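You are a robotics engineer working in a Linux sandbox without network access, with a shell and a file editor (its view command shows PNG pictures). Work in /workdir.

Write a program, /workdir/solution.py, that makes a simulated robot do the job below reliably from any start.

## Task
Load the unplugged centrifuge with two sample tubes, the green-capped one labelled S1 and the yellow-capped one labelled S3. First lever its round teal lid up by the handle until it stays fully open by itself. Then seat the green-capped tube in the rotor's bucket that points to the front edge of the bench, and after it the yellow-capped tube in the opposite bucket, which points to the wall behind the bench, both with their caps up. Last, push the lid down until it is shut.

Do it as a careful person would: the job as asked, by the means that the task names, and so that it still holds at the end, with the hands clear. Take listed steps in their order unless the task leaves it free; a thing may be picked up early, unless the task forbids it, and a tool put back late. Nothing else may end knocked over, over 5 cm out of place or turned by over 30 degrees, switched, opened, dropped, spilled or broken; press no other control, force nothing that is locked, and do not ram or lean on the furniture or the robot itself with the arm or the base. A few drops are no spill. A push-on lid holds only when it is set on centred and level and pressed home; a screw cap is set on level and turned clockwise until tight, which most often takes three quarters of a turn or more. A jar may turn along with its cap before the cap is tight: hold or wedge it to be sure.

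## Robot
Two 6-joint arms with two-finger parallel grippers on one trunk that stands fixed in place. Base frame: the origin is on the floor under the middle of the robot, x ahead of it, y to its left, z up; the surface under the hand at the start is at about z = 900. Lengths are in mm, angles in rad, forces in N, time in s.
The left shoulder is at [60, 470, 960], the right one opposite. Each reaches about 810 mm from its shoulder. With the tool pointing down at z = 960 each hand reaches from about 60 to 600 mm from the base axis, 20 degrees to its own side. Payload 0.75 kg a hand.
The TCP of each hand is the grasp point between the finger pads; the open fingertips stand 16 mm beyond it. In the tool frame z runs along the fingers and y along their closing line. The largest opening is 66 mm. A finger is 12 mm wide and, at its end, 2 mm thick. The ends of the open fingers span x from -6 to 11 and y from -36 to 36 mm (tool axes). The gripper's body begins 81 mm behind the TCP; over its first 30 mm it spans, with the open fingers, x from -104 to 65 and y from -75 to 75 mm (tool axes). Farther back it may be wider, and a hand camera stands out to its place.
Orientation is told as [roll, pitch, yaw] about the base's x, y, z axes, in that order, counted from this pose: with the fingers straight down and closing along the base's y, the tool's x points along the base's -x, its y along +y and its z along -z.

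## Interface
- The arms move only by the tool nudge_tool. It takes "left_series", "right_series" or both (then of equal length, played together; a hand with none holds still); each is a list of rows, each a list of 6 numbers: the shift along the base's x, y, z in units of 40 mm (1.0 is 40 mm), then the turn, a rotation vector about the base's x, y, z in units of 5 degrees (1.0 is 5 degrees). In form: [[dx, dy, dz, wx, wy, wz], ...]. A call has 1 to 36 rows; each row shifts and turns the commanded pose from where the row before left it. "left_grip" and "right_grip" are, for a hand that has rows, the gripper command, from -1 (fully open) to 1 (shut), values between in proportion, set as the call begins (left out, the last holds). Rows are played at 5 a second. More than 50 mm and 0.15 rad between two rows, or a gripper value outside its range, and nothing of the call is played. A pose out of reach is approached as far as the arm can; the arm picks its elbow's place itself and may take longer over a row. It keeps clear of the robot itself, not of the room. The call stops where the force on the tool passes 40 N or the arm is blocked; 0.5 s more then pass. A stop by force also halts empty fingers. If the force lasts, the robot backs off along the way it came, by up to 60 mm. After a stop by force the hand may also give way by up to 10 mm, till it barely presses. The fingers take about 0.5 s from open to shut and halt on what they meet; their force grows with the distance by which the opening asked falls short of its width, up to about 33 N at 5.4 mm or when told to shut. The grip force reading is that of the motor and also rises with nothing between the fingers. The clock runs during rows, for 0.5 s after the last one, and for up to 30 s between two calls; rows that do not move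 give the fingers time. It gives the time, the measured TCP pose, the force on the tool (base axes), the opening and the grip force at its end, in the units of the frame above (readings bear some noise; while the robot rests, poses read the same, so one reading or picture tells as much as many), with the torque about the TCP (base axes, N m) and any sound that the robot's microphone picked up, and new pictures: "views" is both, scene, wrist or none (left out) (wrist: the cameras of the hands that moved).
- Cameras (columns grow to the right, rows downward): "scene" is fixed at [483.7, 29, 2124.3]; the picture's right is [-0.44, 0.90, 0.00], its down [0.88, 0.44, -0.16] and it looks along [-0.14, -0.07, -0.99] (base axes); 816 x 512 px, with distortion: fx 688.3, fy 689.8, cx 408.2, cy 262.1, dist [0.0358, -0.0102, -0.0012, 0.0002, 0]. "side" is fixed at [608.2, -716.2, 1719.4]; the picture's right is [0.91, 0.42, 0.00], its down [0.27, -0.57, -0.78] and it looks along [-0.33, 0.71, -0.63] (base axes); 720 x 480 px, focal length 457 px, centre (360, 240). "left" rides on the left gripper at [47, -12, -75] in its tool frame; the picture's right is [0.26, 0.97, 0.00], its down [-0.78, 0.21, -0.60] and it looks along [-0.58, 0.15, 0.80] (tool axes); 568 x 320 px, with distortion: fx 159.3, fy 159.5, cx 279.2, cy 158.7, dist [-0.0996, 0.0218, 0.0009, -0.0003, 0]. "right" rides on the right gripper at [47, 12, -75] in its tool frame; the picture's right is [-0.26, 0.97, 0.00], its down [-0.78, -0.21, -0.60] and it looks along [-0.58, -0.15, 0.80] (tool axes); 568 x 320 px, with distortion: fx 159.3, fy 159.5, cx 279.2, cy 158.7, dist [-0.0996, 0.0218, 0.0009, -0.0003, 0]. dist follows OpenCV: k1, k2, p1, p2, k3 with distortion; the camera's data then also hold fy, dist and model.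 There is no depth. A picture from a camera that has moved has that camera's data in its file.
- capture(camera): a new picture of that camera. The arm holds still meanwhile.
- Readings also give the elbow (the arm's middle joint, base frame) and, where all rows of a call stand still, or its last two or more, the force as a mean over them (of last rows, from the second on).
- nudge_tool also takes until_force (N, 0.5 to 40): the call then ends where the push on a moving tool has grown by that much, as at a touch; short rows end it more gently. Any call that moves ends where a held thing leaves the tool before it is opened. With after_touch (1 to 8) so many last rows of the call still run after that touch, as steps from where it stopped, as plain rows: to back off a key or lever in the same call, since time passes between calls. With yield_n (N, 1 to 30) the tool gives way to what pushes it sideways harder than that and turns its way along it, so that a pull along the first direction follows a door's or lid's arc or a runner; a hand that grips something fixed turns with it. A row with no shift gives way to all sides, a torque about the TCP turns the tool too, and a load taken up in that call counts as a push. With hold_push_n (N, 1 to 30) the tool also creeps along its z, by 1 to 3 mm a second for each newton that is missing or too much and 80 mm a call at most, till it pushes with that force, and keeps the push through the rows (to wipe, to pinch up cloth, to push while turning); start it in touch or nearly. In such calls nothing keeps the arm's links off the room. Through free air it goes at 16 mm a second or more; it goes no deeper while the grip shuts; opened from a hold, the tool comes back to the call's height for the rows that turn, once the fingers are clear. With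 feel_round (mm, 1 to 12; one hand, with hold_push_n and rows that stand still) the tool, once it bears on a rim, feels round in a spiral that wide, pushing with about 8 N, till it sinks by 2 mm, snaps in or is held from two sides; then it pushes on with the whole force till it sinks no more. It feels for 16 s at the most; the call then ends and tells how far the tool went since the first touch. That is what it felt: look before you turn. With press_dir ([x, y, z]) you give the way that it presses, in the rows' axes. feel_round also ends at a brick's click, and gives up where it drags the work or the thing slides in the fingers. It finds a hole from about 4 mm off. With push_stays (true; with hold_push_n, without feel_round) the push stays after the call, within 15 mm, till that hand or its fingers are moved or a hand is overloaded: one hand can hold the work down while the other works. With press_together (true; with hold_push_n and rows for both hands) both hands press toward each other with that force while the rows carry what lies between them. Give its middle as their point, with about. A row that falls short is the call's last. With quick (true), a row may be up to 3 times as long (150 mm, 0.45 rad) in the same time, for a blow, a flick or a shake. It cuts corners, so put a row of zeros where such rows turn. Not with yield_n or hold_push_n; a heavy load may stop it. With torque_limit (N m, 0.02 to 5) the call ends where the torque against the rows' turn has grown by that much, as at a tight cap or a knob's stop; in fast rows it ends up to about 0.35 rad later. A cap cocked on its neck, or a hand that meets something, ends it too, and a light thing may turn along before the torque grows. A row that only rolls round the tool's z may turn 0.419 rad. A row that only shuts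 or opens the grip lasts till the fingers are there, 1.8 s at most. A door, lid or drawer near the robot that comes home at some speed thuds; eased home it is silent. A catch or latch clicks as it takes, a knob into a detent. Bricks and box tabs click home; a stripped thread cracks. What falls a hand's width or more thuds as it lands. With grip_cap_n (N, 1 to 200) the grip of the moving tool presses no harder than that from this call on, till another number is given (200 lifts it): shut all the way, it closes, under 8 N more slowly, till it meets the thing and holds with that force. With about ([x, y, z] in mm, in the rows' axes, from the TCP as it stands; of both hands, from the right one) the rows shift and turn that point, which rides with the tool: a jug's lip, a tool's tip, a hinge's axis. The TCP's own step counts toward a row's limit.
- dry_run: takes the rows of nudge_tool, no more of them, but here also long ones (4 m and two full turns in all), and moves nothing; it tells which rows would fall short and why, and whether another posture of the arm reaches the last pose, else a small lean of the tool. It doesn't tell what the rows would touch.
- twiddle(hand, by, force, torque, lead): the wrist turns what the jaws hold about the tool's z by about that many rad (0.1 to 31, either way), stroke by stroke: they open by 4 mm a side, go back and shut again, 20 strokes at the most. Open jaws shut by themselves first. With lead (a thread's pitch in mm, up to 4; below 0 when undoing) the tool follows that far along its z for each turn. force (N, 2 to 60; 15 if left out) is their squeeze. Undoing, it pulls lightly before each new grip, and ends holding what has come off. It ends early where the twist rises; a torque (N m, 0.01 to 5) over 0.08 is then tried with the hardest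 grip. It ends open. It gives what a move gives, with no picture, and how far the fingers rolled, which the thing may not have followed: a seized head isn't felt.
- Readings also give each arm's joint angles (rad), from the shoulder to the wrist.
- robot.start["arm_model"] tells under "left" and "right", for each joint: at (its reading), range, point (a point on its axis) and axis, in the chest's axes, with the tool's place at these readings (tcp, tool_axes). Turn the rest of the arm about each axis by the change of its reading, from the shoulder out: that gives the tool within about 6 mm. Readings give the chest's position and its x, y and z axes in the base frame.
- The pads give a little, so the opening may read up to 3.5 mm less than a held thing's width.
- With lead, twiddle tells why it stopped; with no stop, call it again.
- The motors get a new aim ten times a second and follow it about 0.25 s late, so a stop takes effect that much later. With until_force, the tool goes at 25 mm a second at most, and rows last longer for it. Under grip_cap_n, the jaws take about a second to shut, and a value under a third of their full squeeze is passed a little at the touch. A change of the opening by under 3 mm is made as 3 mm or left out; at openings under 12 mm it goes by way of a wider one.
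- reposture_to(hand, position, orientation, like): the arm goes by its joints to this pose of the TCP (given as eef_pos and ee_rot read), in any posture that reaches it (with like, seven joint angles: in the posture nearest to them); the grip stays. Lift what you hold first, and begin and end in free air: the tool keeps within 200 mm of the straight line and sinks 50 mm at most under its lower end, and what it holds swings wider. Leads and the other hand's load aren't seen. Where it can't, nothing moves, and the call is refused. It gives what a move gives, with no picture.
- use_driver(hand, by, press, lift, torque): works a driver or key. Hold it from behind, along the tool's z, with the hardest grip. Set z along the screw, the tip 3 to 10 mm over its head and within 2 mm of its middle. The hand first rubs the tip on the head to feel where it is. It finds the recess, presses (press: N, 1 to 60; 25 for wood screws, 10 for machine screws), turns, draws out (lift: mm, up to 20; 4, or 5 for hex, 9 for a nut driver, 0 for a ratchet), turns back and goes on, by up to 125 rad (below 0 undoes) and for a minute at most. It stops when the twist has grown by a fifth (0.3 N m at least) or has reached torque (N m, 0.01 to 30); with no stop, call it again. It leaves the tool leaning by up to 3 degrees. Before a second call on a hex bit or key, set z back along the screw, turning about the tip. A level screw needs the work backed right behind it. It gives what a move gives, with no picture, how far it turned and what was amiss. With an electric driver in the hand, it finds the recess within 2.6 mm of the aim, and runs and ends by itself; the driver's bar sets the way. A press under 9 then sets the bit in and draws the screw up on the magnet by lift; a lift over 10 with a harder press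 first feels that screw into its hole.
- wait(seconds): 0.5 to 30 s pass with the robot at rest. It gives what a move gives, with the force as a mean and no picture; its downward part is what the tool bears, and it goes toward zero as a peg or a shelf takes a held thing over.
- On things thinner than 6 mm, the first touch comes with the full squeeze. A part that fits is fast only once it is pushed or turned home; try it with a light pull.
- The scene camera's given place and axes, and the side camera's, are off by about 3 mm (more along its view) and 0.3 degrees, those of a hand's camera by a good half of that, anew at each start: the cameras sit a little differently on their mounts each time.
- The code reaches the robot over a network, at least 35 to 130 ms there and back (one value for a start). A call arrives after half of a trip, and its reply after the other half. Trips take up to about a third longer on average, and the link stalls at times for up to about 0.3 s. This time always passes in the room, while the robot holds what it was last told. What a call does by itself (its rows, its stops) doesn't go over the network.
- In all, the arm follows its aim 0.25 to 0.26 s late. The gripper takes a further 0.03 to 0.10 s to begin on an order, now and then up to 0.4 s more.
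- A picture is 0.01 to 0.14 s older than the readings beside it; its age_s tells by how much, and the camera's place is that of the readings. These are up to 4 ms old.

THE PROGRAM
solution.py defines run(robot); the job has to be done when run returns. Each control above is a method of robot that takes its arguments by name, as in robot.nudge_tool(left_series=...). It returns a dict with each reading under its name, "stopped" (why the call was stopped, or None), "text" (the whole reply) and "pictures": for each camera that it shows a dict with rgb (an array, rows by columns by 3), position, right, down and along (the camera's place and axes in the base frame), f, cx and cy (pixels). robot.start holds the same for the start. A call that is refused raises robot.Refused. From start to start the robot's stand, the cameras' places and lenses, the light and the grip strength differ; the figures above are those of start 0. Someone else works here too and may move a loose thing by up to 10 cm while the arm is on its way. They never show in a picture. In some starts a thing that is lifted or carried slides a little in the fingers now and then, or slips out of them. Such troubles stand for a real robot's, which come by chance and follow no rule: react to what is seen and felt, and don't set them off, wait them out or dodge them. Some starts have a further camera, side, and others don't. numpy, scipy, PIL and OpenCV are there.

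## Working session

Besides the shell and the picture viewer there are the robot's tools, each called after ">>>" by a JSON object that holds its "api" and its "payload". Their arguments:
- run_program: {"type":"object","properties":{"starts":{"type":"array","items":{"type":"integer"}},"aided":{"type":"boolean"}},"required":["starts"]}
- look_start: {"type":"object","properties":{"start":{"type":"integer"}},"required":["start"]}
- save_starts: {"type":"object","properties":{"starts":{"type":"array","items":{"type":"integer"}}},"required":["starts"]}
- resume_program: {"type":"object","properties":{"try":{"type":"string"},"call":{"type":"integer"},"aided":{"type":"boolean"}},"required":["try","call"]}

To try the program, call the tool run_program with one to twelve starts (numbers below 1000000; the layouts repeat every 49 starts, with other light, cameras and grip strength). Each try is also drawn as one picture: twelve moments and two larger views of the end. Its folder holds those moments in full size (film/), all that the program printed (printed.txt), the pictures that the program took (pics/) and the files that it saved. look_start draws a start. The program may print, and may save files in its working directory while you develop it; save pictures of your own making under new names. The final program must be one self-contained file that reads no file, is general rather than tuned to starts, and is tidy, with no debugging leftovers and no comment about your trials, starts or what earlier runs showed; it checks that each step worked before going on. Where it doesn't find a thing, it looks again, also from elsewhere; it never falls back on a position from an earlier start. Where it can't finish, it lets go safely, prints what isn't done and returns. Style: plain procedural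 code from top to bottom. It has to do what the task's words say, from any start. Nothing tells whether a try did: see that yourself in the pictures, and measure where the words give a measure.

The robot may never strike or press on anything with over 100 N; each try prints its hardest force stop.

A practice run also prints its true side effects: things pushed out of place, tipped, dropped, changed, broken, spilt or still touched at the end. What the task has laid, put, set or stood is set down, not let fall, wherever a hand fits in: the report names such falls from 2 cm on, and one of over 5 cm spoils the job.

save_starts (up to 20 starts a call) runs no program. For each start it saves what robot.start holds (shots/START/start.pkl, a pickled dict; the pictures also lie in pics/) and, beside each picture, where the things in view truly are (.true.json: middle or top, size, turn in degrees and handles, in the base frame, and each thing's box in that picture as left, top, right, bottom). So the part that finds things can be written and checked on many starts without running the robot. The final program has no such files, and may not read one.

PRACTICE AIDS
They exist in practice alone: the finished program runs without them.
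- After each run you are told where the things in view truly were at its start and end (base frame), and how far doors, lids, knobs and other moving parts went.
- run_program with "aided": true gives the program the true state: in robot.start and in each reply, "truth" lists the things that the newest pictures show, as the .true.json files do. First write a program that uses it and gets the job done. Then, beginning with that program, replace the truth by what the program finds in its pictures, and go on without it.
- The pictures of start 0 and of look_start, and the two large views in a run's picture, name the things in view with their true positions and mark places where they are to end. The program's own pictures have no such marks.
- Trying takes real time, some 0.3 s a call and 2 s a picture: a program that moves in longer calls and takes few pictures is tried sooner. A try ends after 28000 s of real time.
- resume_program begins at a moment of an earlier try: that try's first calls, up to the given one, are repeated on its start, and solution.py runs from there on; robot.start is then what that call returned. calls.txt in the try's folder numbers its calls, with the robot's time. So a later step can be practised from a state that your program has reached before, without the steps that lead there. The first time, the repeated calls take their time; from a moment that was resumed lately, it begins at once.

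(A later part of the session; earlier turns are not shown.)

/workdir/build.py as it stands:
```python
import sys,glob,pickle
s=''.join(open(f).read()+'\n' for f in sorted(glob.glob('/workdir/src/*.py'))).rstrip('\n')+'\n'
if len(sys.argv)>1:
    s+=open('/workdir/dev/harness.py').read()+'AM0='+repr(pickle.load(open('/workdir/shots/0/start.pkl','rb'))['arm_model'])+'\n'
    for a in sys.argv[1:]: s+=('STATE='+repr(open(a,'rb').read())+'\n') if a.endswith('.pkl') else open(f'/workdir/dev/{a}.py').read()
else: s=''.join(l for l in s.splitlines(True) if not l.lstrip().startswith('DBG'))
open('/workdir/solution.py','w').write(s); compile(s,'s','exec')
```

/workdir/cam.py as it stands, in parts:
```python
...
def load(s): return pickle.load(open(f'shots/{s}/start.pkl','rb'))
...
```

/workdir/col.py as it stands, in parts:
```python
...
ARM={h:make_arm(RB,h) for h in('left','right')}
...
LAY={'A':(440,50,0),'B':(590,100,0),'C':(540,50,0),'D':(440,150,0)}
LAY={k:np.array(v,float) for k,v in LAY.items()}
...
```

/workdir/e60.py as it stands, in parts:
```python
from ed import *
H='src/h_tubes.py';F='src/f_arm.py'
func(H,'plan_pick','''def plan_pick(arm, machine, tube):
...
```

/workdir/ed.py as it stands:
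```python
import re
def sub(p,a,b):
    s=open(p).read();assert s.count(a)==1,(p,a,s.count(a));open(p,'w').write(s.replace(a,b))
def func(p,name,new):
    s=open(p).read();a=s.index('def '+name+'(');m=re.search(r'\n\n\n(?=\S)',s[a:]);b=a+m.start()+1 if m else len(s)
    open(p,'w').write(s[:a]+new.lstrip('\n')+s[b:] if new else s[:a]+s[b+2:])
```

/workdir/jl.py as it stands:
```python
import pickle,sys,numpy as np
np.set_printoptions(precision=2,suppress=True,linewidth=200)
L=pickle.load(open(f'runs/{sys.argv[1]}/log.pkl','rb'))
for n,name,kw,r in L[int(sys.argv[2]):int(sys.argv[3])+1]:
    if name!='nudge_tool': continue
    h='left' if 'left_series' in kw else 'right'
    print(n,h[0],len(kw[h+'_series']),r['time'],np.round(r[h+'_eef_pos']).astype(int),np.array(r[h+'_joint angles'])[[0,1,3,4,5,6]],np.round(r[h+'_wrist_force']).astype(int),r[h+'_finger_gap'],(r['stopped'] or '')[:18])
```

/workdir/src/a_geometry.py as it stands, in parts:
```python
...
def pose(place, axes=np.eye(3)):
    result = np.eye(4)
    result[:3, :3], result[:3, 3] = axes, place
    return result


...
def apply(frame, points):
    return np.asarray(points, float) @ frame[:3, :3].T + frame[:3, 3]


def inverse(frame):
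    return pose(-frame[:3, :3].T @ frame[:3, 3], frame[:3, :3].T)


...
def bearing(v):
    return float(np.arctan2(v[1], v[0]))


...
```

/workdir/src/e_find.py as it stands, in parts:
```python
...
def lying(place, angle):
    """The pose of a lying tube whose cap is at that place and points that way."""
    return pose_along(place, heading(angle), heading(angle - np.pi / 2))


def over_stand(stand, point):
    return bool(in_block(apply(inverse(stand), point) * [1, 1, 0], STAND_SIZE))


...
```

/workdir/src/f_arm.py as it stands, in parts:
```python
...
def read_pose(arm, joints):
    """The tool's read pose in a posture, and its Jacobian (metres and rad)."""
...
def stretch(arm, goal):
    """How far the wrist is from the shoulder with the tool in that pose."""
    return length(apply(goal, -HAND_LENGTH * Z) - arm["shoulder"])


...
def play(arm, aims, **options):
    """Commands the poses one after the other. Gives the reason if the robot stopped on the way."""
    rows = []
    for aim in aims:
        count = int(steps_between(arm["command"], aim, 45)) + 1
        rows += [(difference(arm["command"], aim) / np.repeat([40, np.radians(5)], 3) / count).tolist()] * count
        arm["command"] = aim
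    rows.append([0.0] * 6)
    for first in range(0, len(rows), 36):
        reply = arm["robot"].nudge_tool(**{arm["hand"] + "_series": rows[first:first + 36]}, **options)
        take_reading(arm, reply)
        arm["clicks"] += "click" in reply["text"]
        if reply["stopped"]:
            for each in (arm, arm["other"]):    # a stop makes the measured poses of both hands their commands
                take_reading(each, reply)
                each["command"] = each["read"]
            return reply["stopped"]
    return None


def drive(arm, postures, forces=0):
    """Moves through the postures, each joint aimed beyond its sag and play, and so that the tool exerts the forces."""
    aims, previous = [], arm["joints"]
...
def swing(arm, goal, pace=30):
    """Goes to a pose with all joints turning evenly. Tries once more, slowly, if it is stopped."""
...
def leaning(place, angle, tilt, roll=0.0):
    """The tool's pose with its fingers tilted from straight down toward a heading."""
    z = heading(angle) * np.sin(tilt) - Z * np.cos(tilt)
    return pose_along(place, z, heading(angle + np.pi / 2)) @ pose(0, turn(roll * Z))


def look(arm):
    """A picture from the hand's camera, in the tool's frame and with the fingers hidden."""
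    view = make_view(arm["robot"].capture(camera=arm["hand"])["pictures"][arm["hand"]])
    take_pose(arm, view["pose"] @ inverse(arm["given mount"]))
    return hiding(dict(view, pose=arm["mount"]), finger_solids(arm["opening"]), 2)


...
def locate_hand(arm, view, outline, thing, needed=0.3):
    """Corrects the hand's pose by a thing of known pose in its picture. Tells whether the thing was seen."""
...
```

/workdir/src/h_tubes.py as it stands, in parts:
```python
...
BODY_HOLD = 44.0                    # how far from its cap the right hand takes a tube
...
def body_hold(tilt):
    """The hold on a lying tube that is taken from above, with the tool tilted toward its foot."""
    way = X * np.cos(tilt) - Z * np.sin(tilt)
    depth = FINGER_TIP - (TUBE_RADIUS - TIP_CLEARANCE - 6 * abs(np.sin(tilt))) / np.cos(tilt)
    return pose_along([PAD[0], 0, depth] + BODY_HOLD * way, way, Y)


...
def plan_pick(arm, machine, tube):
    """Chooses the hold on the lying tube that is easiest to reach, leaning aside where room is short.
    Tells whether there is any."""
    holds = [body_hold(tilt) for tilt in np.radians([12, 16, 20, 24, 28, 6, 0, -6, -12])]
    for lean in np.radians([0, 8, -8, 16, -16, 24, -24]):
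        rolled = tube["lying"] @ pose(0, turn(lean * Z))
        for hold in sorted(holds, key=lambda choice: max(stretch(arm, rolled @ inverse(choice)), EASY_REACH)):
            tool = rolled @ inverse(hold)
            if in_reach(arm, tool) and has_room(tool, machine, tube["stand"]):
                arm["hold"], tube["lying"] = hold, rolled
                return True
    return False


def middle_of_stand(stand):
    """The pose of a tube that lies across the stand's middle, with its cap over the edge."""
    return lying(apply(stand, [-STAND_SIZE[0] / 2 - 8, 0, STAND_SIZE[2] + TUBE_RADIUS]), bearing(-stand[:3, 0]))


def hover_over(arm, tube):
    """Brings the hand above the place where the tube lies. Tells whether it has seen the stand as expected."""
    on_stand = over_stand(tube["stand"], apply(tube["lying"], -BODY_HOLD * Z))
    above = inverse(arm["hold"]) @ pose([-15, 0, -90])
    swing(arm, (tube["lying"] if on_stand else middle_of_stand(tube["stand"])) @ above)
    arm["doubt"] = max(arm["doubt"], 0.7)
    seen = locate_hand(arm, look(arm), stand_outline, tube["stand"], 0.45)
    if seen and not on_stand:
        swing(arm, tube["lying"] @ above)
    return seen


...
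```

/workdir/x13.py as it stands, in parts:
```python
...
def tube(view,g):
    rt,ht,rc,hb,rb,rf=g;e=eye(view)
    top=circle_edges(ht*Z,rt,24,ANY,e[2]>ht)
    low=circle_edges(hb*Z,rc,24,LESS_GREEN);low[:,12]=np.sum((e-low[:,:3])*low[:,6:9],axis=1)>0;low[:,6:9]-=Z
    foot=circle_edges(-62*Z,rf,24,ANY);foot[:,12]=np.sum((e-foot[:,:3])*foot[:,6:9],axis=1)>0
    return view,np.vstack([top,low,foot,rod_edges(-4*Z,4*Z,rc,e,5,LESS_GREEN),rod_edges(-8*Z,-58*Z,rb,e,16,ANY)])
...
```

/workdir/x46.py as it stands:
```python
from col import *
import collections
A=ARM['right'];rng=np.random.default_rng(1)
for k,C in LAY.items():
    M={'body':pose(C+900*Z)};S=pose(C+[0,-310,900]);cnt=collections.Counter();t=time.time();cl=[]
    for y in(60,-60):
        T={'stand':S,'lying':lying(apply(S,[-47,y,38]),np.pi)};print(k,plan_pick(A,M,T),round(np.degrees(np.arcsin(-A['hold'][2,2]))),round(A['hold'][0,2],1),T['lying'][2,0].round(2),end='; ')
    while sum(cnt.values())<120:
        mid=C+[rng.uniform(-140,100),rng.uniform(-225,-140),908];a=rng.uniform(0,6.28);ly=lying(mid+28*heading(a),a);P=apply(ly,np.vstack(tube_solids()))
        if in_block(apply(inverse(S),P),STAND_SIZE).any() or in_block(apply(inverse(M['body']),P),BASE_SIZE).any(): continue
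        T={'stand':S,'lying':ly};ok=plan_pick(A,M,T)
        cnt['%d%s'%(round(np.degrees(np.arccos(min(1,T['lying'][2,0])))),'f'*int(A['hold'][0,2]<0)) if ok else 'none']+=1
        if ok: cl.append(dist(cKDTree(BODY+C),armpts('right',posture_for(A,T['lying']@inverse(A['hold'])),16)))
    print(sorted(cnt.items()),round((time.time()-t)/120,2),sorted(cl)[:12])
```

```bash
cd /workdir && python - <<'EOF'
import pickle,numpy as np,glob,collections
K=collections.Counter();ex={}
for f in sorted(glob.glob('runs/*/log.pkl')):
    try: L=pickle.load(open(f,'rb'))
    except Exception: continue
    for e in L:
        if len(e)!=4: break
        n,name,kw,rep=e
        if not isinstance(rep,dict): break
        for k in rep:
            if not k.startswith(('left_','right_','chest')): K[k]+=1;ex.setdefault(k,[]).append((f[5:-8],n,str(rep[k])[:150]))
for k in K:
    if k not in('text','time','stopped','truth','arm_model'):
        print(k,K[k],sorted(set(e[0] for e in ex[k]))[-12:])
        if 'reach' in k or K[k]<30:
            for e in ex[k][-10:]: print('    ',e)
EOF
python jl.py 032_start1 60 68
```

```text
right joints allow a turn about the tool's z of 2810 ['030_start999983', '031_start0', '031_start1', '031_start2', '031_start4', '031_start5', '031_start7', '032_start1', '032_start2', '032_start3', '032_start4', '032_start5']
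taken 3111 ['030_start999983', '031_start0', '031_start1', '031_start2', '031_start4', '031_start5', '031_start7', '032_start1', '032_start2', '032_start3', '032_start4', '032_start5']
stops so far 2079 ['022_start24', '022_start50', '023_start29', '024_start29', '025_start29', '026_start29', '027_start29', '028_start14', '028_start24', '029_start24', '031_start5', '032_start5']
stopped in row 11 (right hand) 2 ['013_start0', '013_start4']
     ('013_start0', 58, 'the force on the tool passed its limit at 45 N (the readings are from after the stop); the commanded pose is now the measured one')
     ('013_start4', 60, 'the force on the tool passed its limit at 42 N (the readings are from after the stop); the commanded pose is now the measured one')
stopped in row 2 (right hand) 5 ['013_start22', '031_start5', '032_start5']
     ('013_start22', 63, 'the force on the tool passed its limit at 52 N (the readings are from after the stop); the commanded pose is now the measured one')
     ('031_start5', 78, 'the force on the tool passed its limit at 40 N (the readings are from after the stop); the commanded pose is now the measured one')
     ('031_start5', 90, 'the force on the tool passed its limit at 40 N (the readings are from after the stop); the commanded pose is now the measured one')
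     ('031_start5', 97, 'the force on the tool passed its limit at 40 N (the readings are from after the stop); the commanded pose is now the measured one')
     ('032_start5', 81, 'the force on the tool passed its limit at 40 N (the readings are from after the stop) (hand on the other arm); the commanded pose is now the measured ')
left joints allow a turn about the tool's z of 4350 ['030_start999983', '031_start0', '031_start1', '031_start2', '031_start4', '031_start5', '031_start7', '032_start1', '032_start2', '032_start3', '032_start4', '032_start5']
heard 63 ['030_start999983', '031_start0', '031_start1', '031_start2', '031_start4', '031_start5', '031_start7', '032_start1', '032_start2', '032_start3', '032_start4', '032_start5']
stopped in row 6 (left hand) 9 ['014_start36', '021_start24', '023_start29', '028_start24', '029_start24']
     ('014_start36', 9, 'the force on the tool passed its limit at 40 N (the readings are from after the stop); the commanded pose is now the measured one')
     ('021_start24', 47, 'the force on the tool passed its limit at 40 N (the readings are from after the stop); the commanded pose is now the measured one')
     ('021_start24', 48, 'the force on the tool passed its limit at 40 N (the readings are from after the stop); the commanded pose is now the measured one')
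     ('021_start24', 50, 'the force on the tool passed its limit at 40 N (the readings are from after the stop); the commanded pose is now the measured one')
     ('023_start29', 12, 'the force on the tool passed its limit at 40 N (the readings are from after the stop); the commanded pose is now the measured one')
     ('028_start24', 17, 'the force on the tool passed its limit at 40 N (the readings are from after the stop); the commanded pose is now the measured one')
     ('028_start24', 21, 'the force on the tool passed its limit at 40 N (the readings are from after the stop); the commanded pose is now the measured one')
     ('028_start24', 23, 'the force on the tool passed its limit at 40 N (the readings are from after the stop); the commanded pose is now the measured one')
     ('029_start24', 17, 'the force on the tool passed its limit at 40 N (the readings are from after the stop); the commanded pose is now the measured one')
stopped in row 19 (left hand) 2 ['016_start2', '026_start29']
     ('016_start2', 13, 'the force on the tool passed its limit at 40 N (the readings are from after the stop); the commanded pose is now the measured one')
     ('026_start29', 20, 'the force on the tool passed its limit at 42 N (the readings are from after the stop); the commanded pose is now the measured one')
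stopped in row 3 (left hand) 17 ['020_start20', '021_start24', '021_start50', '022_start21', '022_start24', '022_start50', '023_start29', '024_start29', '025_start29', '027_start29', '029_start24', '031_start5']
     ('022_start50', 24, 'the force on the tool passed its limit at 40 N (the readings are from after the stop); the commanded pose is now the measured one')
     ('023_start29', 13, 'the force on the tool passed its limit at 40 N (the readings are from after the stop); the commanded pose is now the measured one')
     ('024_start29', 24, 'the force on the tool passed its limit at 40 N (the readings are from after the stop); the commanded pose is now the measured one')
     ('024_start29', 25, 'the force on the tool passed its limit at 40 N (the readings are from after the stop); the commanded pose is now the measured one')
     ('024_start29', 32, 'the force on the tool passed its limit at 40 N (the readings are from after the stop); the commanded pose is now the measured one')
     ('025_start29', 12, 'the force on the tool passed its limit at 40 N (the readings are from after the stop); the commanded pose is now the measured one')
     ('027_start29', 16, 'the force on the tool passed its limit at 40 N (the readings are from after the stop); the commanded pose is now the measured one')
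     ('029_start24', 14, 'the force on the tool passed its limit at 40 N (the readings are from after the stop); the commanded pose is now the measured one')
     ('031_start5', 14, 'the force on the tool passed its limit at 40 N (the readings are from after the stop); the commanded pose is now the measured one')
     ('031_start5', 20, 'the force on the tool passed its limit at 40 N (the readings are from after the stop); the commanded pose is now the measured one')
stopped in row 10 (left hand) 10 ['019_start11', '019_start20', '021_start14', '021_start24', '023_start29']
     ('019_start11', 10, 'the force on the tool passed its limit at 40 N (the readings are from after the stop); the commanded pose is now the measured one')
     ('019_start20', 11, 'the force on the tool passed its limit at 40 N (the readings are from after the stop); the commanded pose is now the measured one')
     ('021_start14', 43, 'the force on the tool passed its limit at 40 N (the readings are from after the stop); the commanded pose is now the measured one')
     ('021_start14', 46, 'the force on the tool passed its limit at 40 N (the readings are from after the stop); the commanded pose is now the measured one')
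     ('021_start24', 24, 'the force on the tool passed its limit at 40 N (the readings are from after the stop); the commanded pose is now the measured one')
     ('021_start24', 25, 'the force on the tool passed its limit at 40 N (the readings are from after the stop); the commanded pose is now the measured one')
     ('021_start24', 26, 'the force on the tool passed its limit at 40 N (the readings are from after the stop); the commanded pose is now the measured one')
     ('021_start24', 27, 'the force on the tool passed its limit at 40 N (the readings are from after the stop); the commanded pose is now the measured one')
     ('021_start24', 28, 'the force on the tool passed its limit at 40 N (the readings are from after the stop); the commanded pose is now the measured one')
     ('023_start29', 10, 'the force on the tool passed its limit at 40 N (the readings are from after the stop); the commanded pose is now the measured one')
stopped in row 12 (left hand) 9 ['019_start2', '021_start12', '021_start14', '021_start15', '021_start17', '021_start24', '025_start29']
     ('019_start2', 13, 'the force on the tool passed its limit at 40 N (the readings are from after the stop); the commanded pose is now the measured one')
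     ('021_start12', 11, 'the force on the tool passed its limit at 40 N (the readings are from after the stop); the commanded pose is now the measured one')
     ('021_start14', 23, 'the force on the tool passed its limit at 40 N (the readings are from after the stop); the commanded pose is now the measured one')
     ('021_start14', 26, 'the force on the tool passed its limit at 40 N (the readings are from after the stop); the commanded pose is now the measured one')
     ('021_start15', 10, 'the force on the tool passed its limit at 40 N (the readings are from after the stop); the commanded pose is now the measured one')
     ('021_start17', 13, 'the force on the tool passed its limit at 40 N (the readings are from after the stop); the commanded pose is now the measured one')
     ('021_start17', 16, 'the force on the tool passed its limit at 40 N (the readings are from after the stop); the commanded pose is now the measured one')
     ('021_start24', 20, 'the force on the tool passed its limit at 40 N (the readings are from after the stop); the commanded pose is now the measured one')
     ('025_start29', 23, 'the force on the tool passed its limit at 40 N (the readings are from after the stop); the commanded pose is now the measured one')
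stopped in row 11 (left hand) 14 ['019_start20', '019_start36', '021_start12', '021_start14', '021_start17', '021_start24', '028_start14']
     ('021_start14', 22, 'the force on the tool passed its limit at 40 N (the readings are from after the stop); the commanded pose is now the measured one')
     ('021_start14', 24, 'the force on the tool passed its limit at 40 N (the readings are from after the stop); the commanded pose is now the measured one')
     ('021_start14', 25, 'the force on the tool passed its limit at 40 N (the readings are from after the stop); the commanded pose is now the measured one')
     ('021_start14', 27, 'the force on the tool passed its limit at 40 N (the readings are from after the stop); the commanded pose is now the measured one')
     ('021_start17', 15, 'the force on the tool passed its limit at 40 N (the readings are from after the stop); the commanded pose is now the measured one')
     ('021_start17', 18, 'the force on the tool passed its limit at 40 N (the readings are from after the stop); the commanded pose is now the measured one')
     ('021_start17', 20, 'the force on the tool passed its limit at 40 N (the readings are from after the stop); the commanded pose is now the measured one')
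     ('021_start17', 21, 'the force on the tool passed its limit at 40 N (the readings are from after the stop); the commanded pose is now the measured one')
     ('021_start24', 23, 'the force on the tool passed its limit at 40 N (the readings are from after the stop); the commanded pose is now the measured one')
     ('028_start14', 16, 'the force on the tool passed its limit at 40 N (the readings are from after the stop); the commanded pose is now the measured one')
stopped in row 8 (left hand) 5 ['019_start20', '023_start29', '031_start5', '032_start5']
     ('019_start20', 12, 'the force on the tool passed its limit at 40 N (the readings are from after the stop); the commanded pose is now the measured one')
     ('023_start29', 40, 'the force on the tool passed its limit at 40 N (the readings are from after the stop); the commanded pose is now the measured one')
     ('023_start29', 42, 'the force on the tool passed its limit at 40 N (the readings are from after the stop); the commanded pose is now the measured one')
     ('031_start5', 15, 'the force on the tool passed its limit at 40 N (the readings are from after the stop); the commanded pose is now the measured one')
     ('032_start5', 202, 'the force on the tool passed its limit at 40 N (the readings are from after the stop); the commanded pose is now the measured one')
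stopped in row 20 (left hand) 1 ['019_start8']
     ('019_start8', 13, 'the force on the tool passed its limit at 40 N (the readings are from after the stop); the commanded pose is now the measured one')
stopped in row 4 (left hand) 18 ['020_start20', '021_start24', '022_start24', '023_start29', '024_start29', '028_start24', '029_start24', '031_start5']
     ('023_start29', 21, 'the force on the tool passed its limit at 40 N (the readings are from after the stop); the commanded pose is now the measured one')
     ('023_start29', 23, 'the force on the tool passed its limit at 40 N (the readings are from after the stop); the commanded pose is now the measured one')
     ('023_start29', 24, 'the force on the tool passed its limit at 40 N (the readings are from after the stop); the commanded pose is now the measured one')
     ('023_start29', 25, 'the force on the tool passed its limit at 40 N (the readings are from after the stop); the commanded pose is now the measured one')
     ('024_start29', 18, 'the force on the tool passed its limit at 40 N (the readings are from after the stop); the commanded pose is now the measured one')
     ('024_start29', 26, 'the force on the tool passed its limit at 40 N (the readings are from after the stop); the commanded pose is now the measured one')
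     ('028_start24', 10, 'the force on the tool passed its limit at 40 N (the readings are from after the stop); the commanded pose is now the measured one')
     ('029_start24', 16, 'the force on the tool passed its limit at 40 N (the readings are from after the stop); the commanded pose is now the measured one')
     ('029_start24', 25, 'the force on the tool passed its limit at 40 N (the readings are from after the stop); the commanded pose is now the measured one')
     ('031_start5', 12, 'the force on the tool passed its limit at 40 N (the readings are from after the stop); the commanded pose is now the measured one')
stopped in row 13 (left hand) 12 ['021_start14', '021_start18', '021_start24', '026_start29']
     ('021_start14', 20, 'the force on the tool passed its limit at 40 N (the readings are from after the stop); the commanded pose is now the measured one')
     ('021_start14', 21, 'the force on the tool passed its limit at 40 N (the readings are from after the stop); the commanded pose is now the measured one')
     ('021_start18', 10, 'the force on the tool passed its limit at 40 N (the readings are from after the stop); the commanded pose is now the measured one')
     ('021_start24', 13, 'the force on the tool passed its limit at 40 N (the readings are from after the stop); the commanded pose is now the measured one')
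     ('021_start24', 16, 'the force on the tool passed its limit at 40 N (the readings are from after the stop); the commanded pose is now the measured one')
     ('021_start24', 19, 'the force on the tool passed its limit at 40 N (the readings are from after the stop); the commanded pose is now the measured one')
     ('021_start24', 21, 'the force on the tool passed its limit at 40 N (the readings are from after the stop); the commanded pose is now the measured one')
     ('021_start24', 22, 'the force on the tool passed its limit at 40 N (the readings are from after the stop); the commanded pose is now the measured one')
     ('026_start29', 13, 'the force on the tool passed its limit at 40 N (the readings are from after the stop); the commanded pose is now the measured one')
     ('026_start29', 16, 'the force on the tool passed its limit at 40 N (the readings are from after the stop); the commanded pose is now the measured one')
stopped in row 14 (left hand) 9 ['021_start14', '021_start24', '026_start29']
     ('021_start14', 14, 'the force on the tool passed its limit at 40 N (the readings are from after the stop); the commanded pose is now the measured one')
     ('021_start14', 15, 'the force on the tool passed its limit at 40 N (the readings are from after the stop); the commanded pose is now the measured one')
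     ('021_start14', 16, 'the force on the tool passed its limit at 40 N (the readings are from after the stop); the commanded pose is now the measured one')
     ('021_start14', 18, 'the force on the tool passed its limit at 40 N (the readings are from after the stop); the commanded pose is now the measured one')
     ('021_start24', 14, 'the force on the tool passed its limit at 40 N (the readings are from after the stop); the commanded pose is now the measured one')
     ('021_start24', 15, 'the force on the tool passed its limit at 40 N (the readings are from after the stop); the commanded pose is now the measured one')
     ('021_start24', 17, 'the force on the tool passed its limit at 40 N (the readings are from after the stop); the commanded pose is now the measured one')
     ('021_start24', 18, 'the force on the tool passed its limit at 40 N (the readings are from after the stop); the commanded pose is now the measured one')
     ('026_start29', 10, 'the force on the tool passed its limit at 40 N (the readings are from after the stop); the commanded pose is now the measured one')
stopped in row 9 (left hand) 10 ['021_start14', '021_start17', '021_start24', '026_start29', '032_start5']
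     ('021_start14', 28, 'the force on the tool passed its limit at 40 N (the readings are from after the stop); the commanded pose is now the measured one')
     ('021_start14', 44, 'the force on the tool passed its limit at 40 N (the readings are from after the stop); the commanded pose is now the measured one')
     ('021_start14', 45, 'the force on the tool passed its limit at 40 N (the readings are from after the stop); the commanded pose is now the measured one')
     ('021_start17', 17, 'the force on the tool passed its limit at 40 N (the readings are from after the stop); the commanded pose is now the measured one')
     ('021_start17', 19, 'the force on the tool passed its limit at 40 N (the readings are from after the stop); the commanded pose is now the measured one')
     ('021_start17', 146, 'the force on the tool passed its limit at 46 N (the readings are from after the stop); the commanded pose is now the measured one')
     ('021_start24', 44, 'the force on the tool passed its limit at 40 N (the readings are from after the stop); the commanded pose is now the measured one')
     ('021_start24', 46, 'the force on the tool passed its limit at 40 N (the readings are from after the stop); the commanded pose is now the measured one')
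     ('026_start29', 24, 'the force on the tool passed its limit at 40 N (the readings are from after the stop); the commanded pose is now the measured one')
     ('032_start5', 199, 'the force on the tool passed its limit at 40 N (the readings are from after the stop); the commanded pose is now the measured one')
stopped in row 15 (left hand) 1 ['021_start17']
     ('021_start17', 14, 'the force on the tool passed its limit at 40 N (the readings are from after the stop); the commanded pose is now the measured one')
stopped in row 1 (left hand) 1 ['021_start21']
     ('021_start21', 13, 'the force on the tool passed its limit at 40 N (the readings are from after the stop); the commanded pose is now the measured one')
stopped in row 7 (left hand) 9 ['021_start24', '022_start21', '023_start29', '025_start29', '028_start24', '029_start24', '032_start5']
     ('021_start24', 45, 'the force on the tool passed its limit at 40 N (the readings are from after the stop); the commanded pose is now the measured one')
     ('021_start24', 53, 'the force on the tool passed its limit at 40 N (the readings are from after the stop); the commanded pose is now the measured one')
     ('022_start21', 26, 'the force on the tool passed its limit at 44 N (the readings are from after the stop); the commanded pose is now the measured one')
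     ('023_start29', 41, 'the force on the tool passed its limit at 40 N (the readings are from after the stop); the commanded pose is now the measured one')
     ('025_start29', 24, 'the force on the tool passed its limit at 40 N (the readings are from after the stop); the commanded pose is now the measured one')
     ('028_start24', 19, 'the force on the tool passed its limit at 40 N (the readings are from after the stop); the commanded pose is now the measured one')
     ('029_start24', 18, 'the force on the tool passed its limit at 40 N (the readings are from after the stop); the commanded pose is now the measured one')
     ('032_start5', 79, 'the force on the tool passed its limit at 40 N (the readings are from after the stop) (hand on the other arm); the commanded pose is now the measured ')
     ('032_start5', 198, 'the force on the tool passed its limit at 40 N (the readings are from after the stop); the commanded pose is now the measured one')
stopped in row 5 (left hand) 15 ['021_start24', '022_start24', '023_start29', '025_start29', '028_start24', '032_start5']
     ('023_start29', 18, 'the force on the tool passed its limit at 40 N (the readings are from after the stop); the commanded pose is now the measured one')
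     ('023_start29', 19, 'the force on the tool passed its limit at 40 N (the readings are from after the stop); the commanded pose is now the measured one')
     ('023_start29', 22, 'the force on the tool passed its limit at 40 N (the readings are from after the stop); the commanded pose is now the measured one')
     ('025_start29', 10, 'the force on the tool passed its limit at 40 N (the readings are from after the stop); the commanded pose is now the measured one')
     ('028_start24', 16, 'the force on the tool passed its limit at 40 N (the readings are from after the stop); the commanded pose is now the measured one')
     ('028_start24', 25, 'the force on the tool passed its limit at 40 N (the readings are from after the stop); the commanded pose is now the measured one')
     ('028_start24', 27, 'the force on the tool passed its limit at 40 N (the readings are from after the stop); the commanded pose is now the measured one')
     ('028_start24', 31, 'the force on the tool passed its limit at 40 N (the readings are from after the stop); the commanded pose is now the measured one')
     ('032_start5', 191, 'the force on the tool passed its limit at 40 N (the readings are from after the stop); the commanded pose is now the measured one')
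     ('032_start5', 201, 'the force on the tool passed its limit at 40 N (the readings are from after the stop); the commanded pose is now the measured one')
left hand out of reach, approached as far as the arm can 12 ['021_start50', '025_start29', '032_start5']
     ('025_start29', 15, 'row 5 (row 5: the arm is stretched; short by 3.0 mm and 0.0 rad)')
     ('025_start29', 16, 'row 3 (row 3: the arm is stretched; short by 3.0 mm and 0.0 rad)')
     ('025_start29', 17, 'row 3 (row 3: the arm is stretched; short by 6.0 mm and 0.0 rad)')
     ('025_start29', 18, 'row 3 (row 3: the arm is stretched; short by 5.0 mm and 0.0 rad)')
     ('032_start5', 107, 'row 2 (row 2: the arm is stretched; short by 32.0 mm and 0.035 rad)')
     ('032_start5', 158, 'row 2 (row 2: the arm is stretched; short by 44.0 mm and 0.087 rad)')
     ('032_start5', 160, 'row 1 (row 1: the arm is stretched; short by 6.0 mm and 0.017 rad)')
     ('032_start5', 162, 'row 1 (row 1: the arm is stretched; short by 19.0 mm and 0.105 rad)')
     ('032_start5', 165, 'row 1 (row 1: the arm is stretched; short by 41.0 mm and 0.052 rad)')
     ('032_start5', 190, 'row 1 (row 1: the arm is stretched; short by 30.0 mm and 0.035 rad)')
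stopped in row 2 (left hand) 2 ['024_start29', '029_start24']
     ('024_start29', 31, 'the force on the tool passed its limit at 40 N (the readings are from after the stop); the commanded pose is now the measured one')
     ('029_start24', 23, 'the force on the tool passed its limit at 40 N (the readings are from after the stop); the commanded pose is now the measured one')
stopped in row 17 (left hand) 2 ['026_start29', '028_start24']
     ('026_start29', 22, 'the force on the tool passed its limit at 40 N (the readings are from after the stop); the commanded pose is now the measured one')
     ('028_start24', 15, 'the force on the tool passed its limit at 40 N (the readings are from after the stop); the commanded pose is now the measured one')
stopped in row 3 (right hand) 1 ['031_start5']
     ('031_start5', 72, 'the force on the tool passed its limit at 40 N (the readings are from after the stop); the commanded pose is now the measured one')
stopped in row 4 (right hand) 1 ['031_start5']
     ('031_start5', 75, 'the force on the tool passed its limit at 40 N (the readings are from after the stop); the commanded pose is now the measured one')
stopped in row 9 (right hand) 1 ['031_start5']
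     ('031_start5', 93, 'the force on the tool passed its limit at 40 N (the readings are from after the stop); the commanded pose is now the measured one')
right hand out of reach, approached as far as the arm can 13 ['032_start1', '032_start5']
     ('032_start1', 73, 'row 1 (row 1: joint 6 at its end (1 is at the shoulder); short by 8.0 mm and 0.122 rad)')
     ('032_start5', 81, 'row 1 (row 1: joint 5 at its end (1 is at the shoulder); short by 6.0 mm and 0.017 rad)')
     ('032_start5', 167, 'row 11 (row 11: the arm is stretched; short by 9.0 mm and 0.035 rad)')
     ('032_start5', 169, 'row 2 (row 2: the arm is stretched; short by 9.0 mm and 0.052 rad)')
     ('032_start5', 179, 'row 9 (row 9: joint 5 at its end (1 is at the shoulder); short by 15.0 mm and 0.087 rad)')
     ('032_start5', 182, 'row 15 (row 15: joint 4 at its end (1 is at the shoulder); short by 5.0 mm and 0.052 rad)')
     ('032_start5', 183, 'row 15 (row 15: joint 5 at its end (1 is at the shoulder); short by 12.0 mm and 0.052 rad)')
     ('032_start5', 187, 'row 15 (row 15: joint 6 at its end (1 is at the shoulder); short by 8.0 mm and 0.017 rad)')
     ('032_start5', 188, 'row 1 (row 1: joint 6 at its end (1 is at the shoulder); short by 6.0 mm and 0.087 rad)')
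     ('032_start5', 189, 'row 1 (row 1: joint 6 at its end (1 is at the shoulder); short by 12.0 mm and 0.052 rad)')
61 r 6 124.3 [ 298 -471 1194] [-0.04 -0.31  1.44  0.04  2.    0.  ] [ 9  0 11] 65.9 
62 r 17 128.4 [ 527 -248 1017] [0.4  0.9  0.29 0.14 2.12 0.48] [-14  -6  -2] 65.9 
64 r 27 130.2 [ 526 -246 1023] [0.4  0.9  0.26 0.15 2.13 0.46] [-10  -5  -2] 65.9 
66 r 27 137.3 [ 492 -405 1066] [-0.08  0.12  1.5   0.52  1.38  2.81] [ 8  0 -4] 65.9 
67 r 36 138.5 [ 489 -420 1069] [-0.09  0.07  1.55  0.48  1.32  3.05] [19 -1  6] 65.9 
68 r 15 142.2 [ 386 -461 1113] [-0.1   0.02  1.4   0.22  1.91  1.72] [ 2  0 -7] 65.9 
```

```bash
cd /workdir && cat > e61.py <<'EOF'
from ed import *
F='src/f_arm.py'
sub(F,'''            return reply["stopped"]
    return None
''','''            return reply["stopped"]
        if "out of reach" in reply["text"]:    # the rows after that one were not played
            arm["command"] = read_pose(arm, arm["joints"] + arm["sag"])[0]
            return "out of reach"
    return None
''')
EOF
python e61.py; python build.py full; sed -i "s/if A\['hold'\]\[0,2\]<0: Q.append.*$/pass/" x47.py; python x46.py | cut -c1-420; python x47.py | cut -c1-300
```

```text
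A True 12 1.0 1.0; A True 12 1.0 1.0; [('0', 62), ('16', 4), ('24', 4), ('8', 18), ('none', 32)] 0.01 [8, 8, 8, 9, 9, 9, 9, 9, 9, 9, 9, 10]
B True 28 0.9 1.0; B True 12 1.0 1.0; [('0', 30), ('16', 10), ('24', 6), ('8', 8), ('none', 66)] 0.01 [7, 10, 11, 12, 12, 12, 13, 13, 14, 14, 14, 15]
C True 12 1.0 1.0; C True 12 1.0 1.0; [('0', 39), ('16', 20), ('24', 16), ('8', 8), ('none', 37)] 0.01 [6, 8, 8, 8, 8, 8, 8, 9, 9, 9, 9, 10]
D True 12 1.0 1.0; D True 12 1.0 1.0; [('0', 39), ('16', 15), ('24', 5), ('8', 21), ('none', 40)] 0.01 [6, 8, 8, 8, 8, 8, 9, 9, 9, 9, 9, 9]
A [ 0.7  0.2  1.3 -0.1  1.4  0.7] 0; A [ 0.4  0.   1.6 -0.1  1.3  0.4] 0; 
 [('none', 24), ('ok', 56)] [ 0.  -0.3  0.6 -0.4  0.4 -2.7] [1.  0.8 1.9 0.5 1.9 2.3] [23. 31. 33.] [0, 1, 1, 1, 2, 2, 2, 3]
B [ 0.7  0.6  0.9 -0.3  1.3  0.7] 0; B [ 0.4  0.7  0.7 -0.1  1.6  0.4] 0; 
 [('none', 38), ('ok', 42)] [ 0.  -0.3  0.6 -0.5  0.9 -2.3] [0.9 0.9 1.6 0.5 1.9 2.2] [122. 122. 122.] [2, 2, 2, 5, 6, 6, 6, 6]
C [ 0.6  0.6  0.8 -0.1  1.6  0.6] 0; C [ 0.3  0.3  1.2 -0.1  1.4  0.3] 0; 
 [('none', 28), ('ok', 52)] [ 0.  -0.3  0.6 -0.4  0.7 -2.6] [0.8 0.9 1.7 0.5 2.  2.4] [63. 63. 63.] [0, 2, 2, 4, 5, 5, 6, 6]
D [ 0.8  0.5  0.9 -0.1  1.6  0.8] 0; D [ 0.7  0.2  1.4 -0.1  1.4  0.7] 0; 
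 [('none', 15), ('ok', 65)] [ 0.  -0.3  0.6 -0.5  0.7 -2.5] [1.2 0.9 1.6 0.5 2.  2.4] [27. 28. 30.] [1, 1, 1, 1, 2, 2, 2, 2]
```

```bash
cd /workdir && cat > e62.py <<'EOF'
from ed import *
H='src/h_tubes.py'
func(H,'middle_of_stand','')
func(H,'hover_over','''def hover_over(arm, tube):
    """Brings the hand above the place where the tube lies. Tells whether it has seen the stand as expected."""
    stand, above = tube["stand"], tube["lying"] @ inverse(arm["hold"]) @ pose([-15, 0, -90])
    on_stand = over_stand(stand, apply(tube["lying"], -BODY_HOLD * Z))
    swing(arm, above if on_stand else leaning(apply(stand, [-30, 0, 125]), bearing(stand[:3, 0]), np.radians(24)))
    arm["doubt"] = max(arm["doubt"], 0.7)
    seen = locate_hand(arm, look(arm), stand_outline, stand, 0.45)
    if seen and not on_stand:
        swing(arm, above)
    return seen
''')
sub(H,'[12, 16, 20, 24, 28, 6, 0, -6, -12]','[12, 16, 20, 24, 28, 6, 0, -6, -12]')
EOF
python e62.py; python build.py full; cat > x49.py <<'EOF'
from col import *
A=ARM['right']
for k,C in LAY.items():
    S=pose(C+[0,-310,900])
    for y in(60,-60):
        ly=lying(apply(S,[-47,y,38]),np.pi)
        print(k,y,[(t,round(stretch(A,ly@inverse(body_hold(np.radians(t))))),round(stretch(A,ly@inverse(body_hold(np.radians(t)))@pose([-15,0,-90])))) for t in(12,20,28,34)])
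    print((lying(apply(S,[-47,0,38]),np.pi)@inverse(body_hold(np.radians(24)))@pose([-15,0,-90]))[:3,3]-S[:3,3],round(stretch(A,leaning(apply(S,[-30,0,125]),0,np.radians(24)))))
EOF
python x49.py
```

```text
A 60 [(12, 469, 510), (20, 446, 479), (28, 423, 447), (34, 406, 424)]
A -60 [(12, 412, 457), (20, 386, 423), (28, 359, 387), (34, 338, 359)]
[-28.5   0.  139.5] 421
B 60 [(12, 611, 641), (20, 586, 607), (28, 561, 572), (34, 543, 546)]
B -60 [(12, 557, 591), (20, 530, 553), (28, 502, 515), (34, 482, 486)]
[-28.5   0.  139.5] 551
C 60 [(12, 545, 580), (20, 520, 545), (28, 495, 510), (34, 476, 484)]
C -60 [(12, 497, 534), (20, 469, 497), (28, 441, 458), (34, 420, 428)]
[-28.5   0.  139.5] 491
D 60 [(12, 533, 569), (20, 513, 542), (28, 493, 514), (34, 478, 494)]
D -60 [(12, 458, 499), (20, 434, 468), (28, 411, 436), (34, 393, 411)]
[-28.5   0.  139.5] 479
```

```bash
cd /workdir && sed -i 's/\[-30, 0, 125\]/[-30, 0, 135]/' src/h_tubes.py && python build.py full && python -c "
for s in (2010,2028,2013,2015,2033,2038,2030,2021,2045,2016,2026,2018): print(s,s%49,end='; ')"
```

```text
2010 1; 2028 19; 2013 4; 2015 6; 2033 24; 2038 29; 2030 21; 2021 12; 2045 36; 2016 7; 2026 17; 2018 9; 
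```

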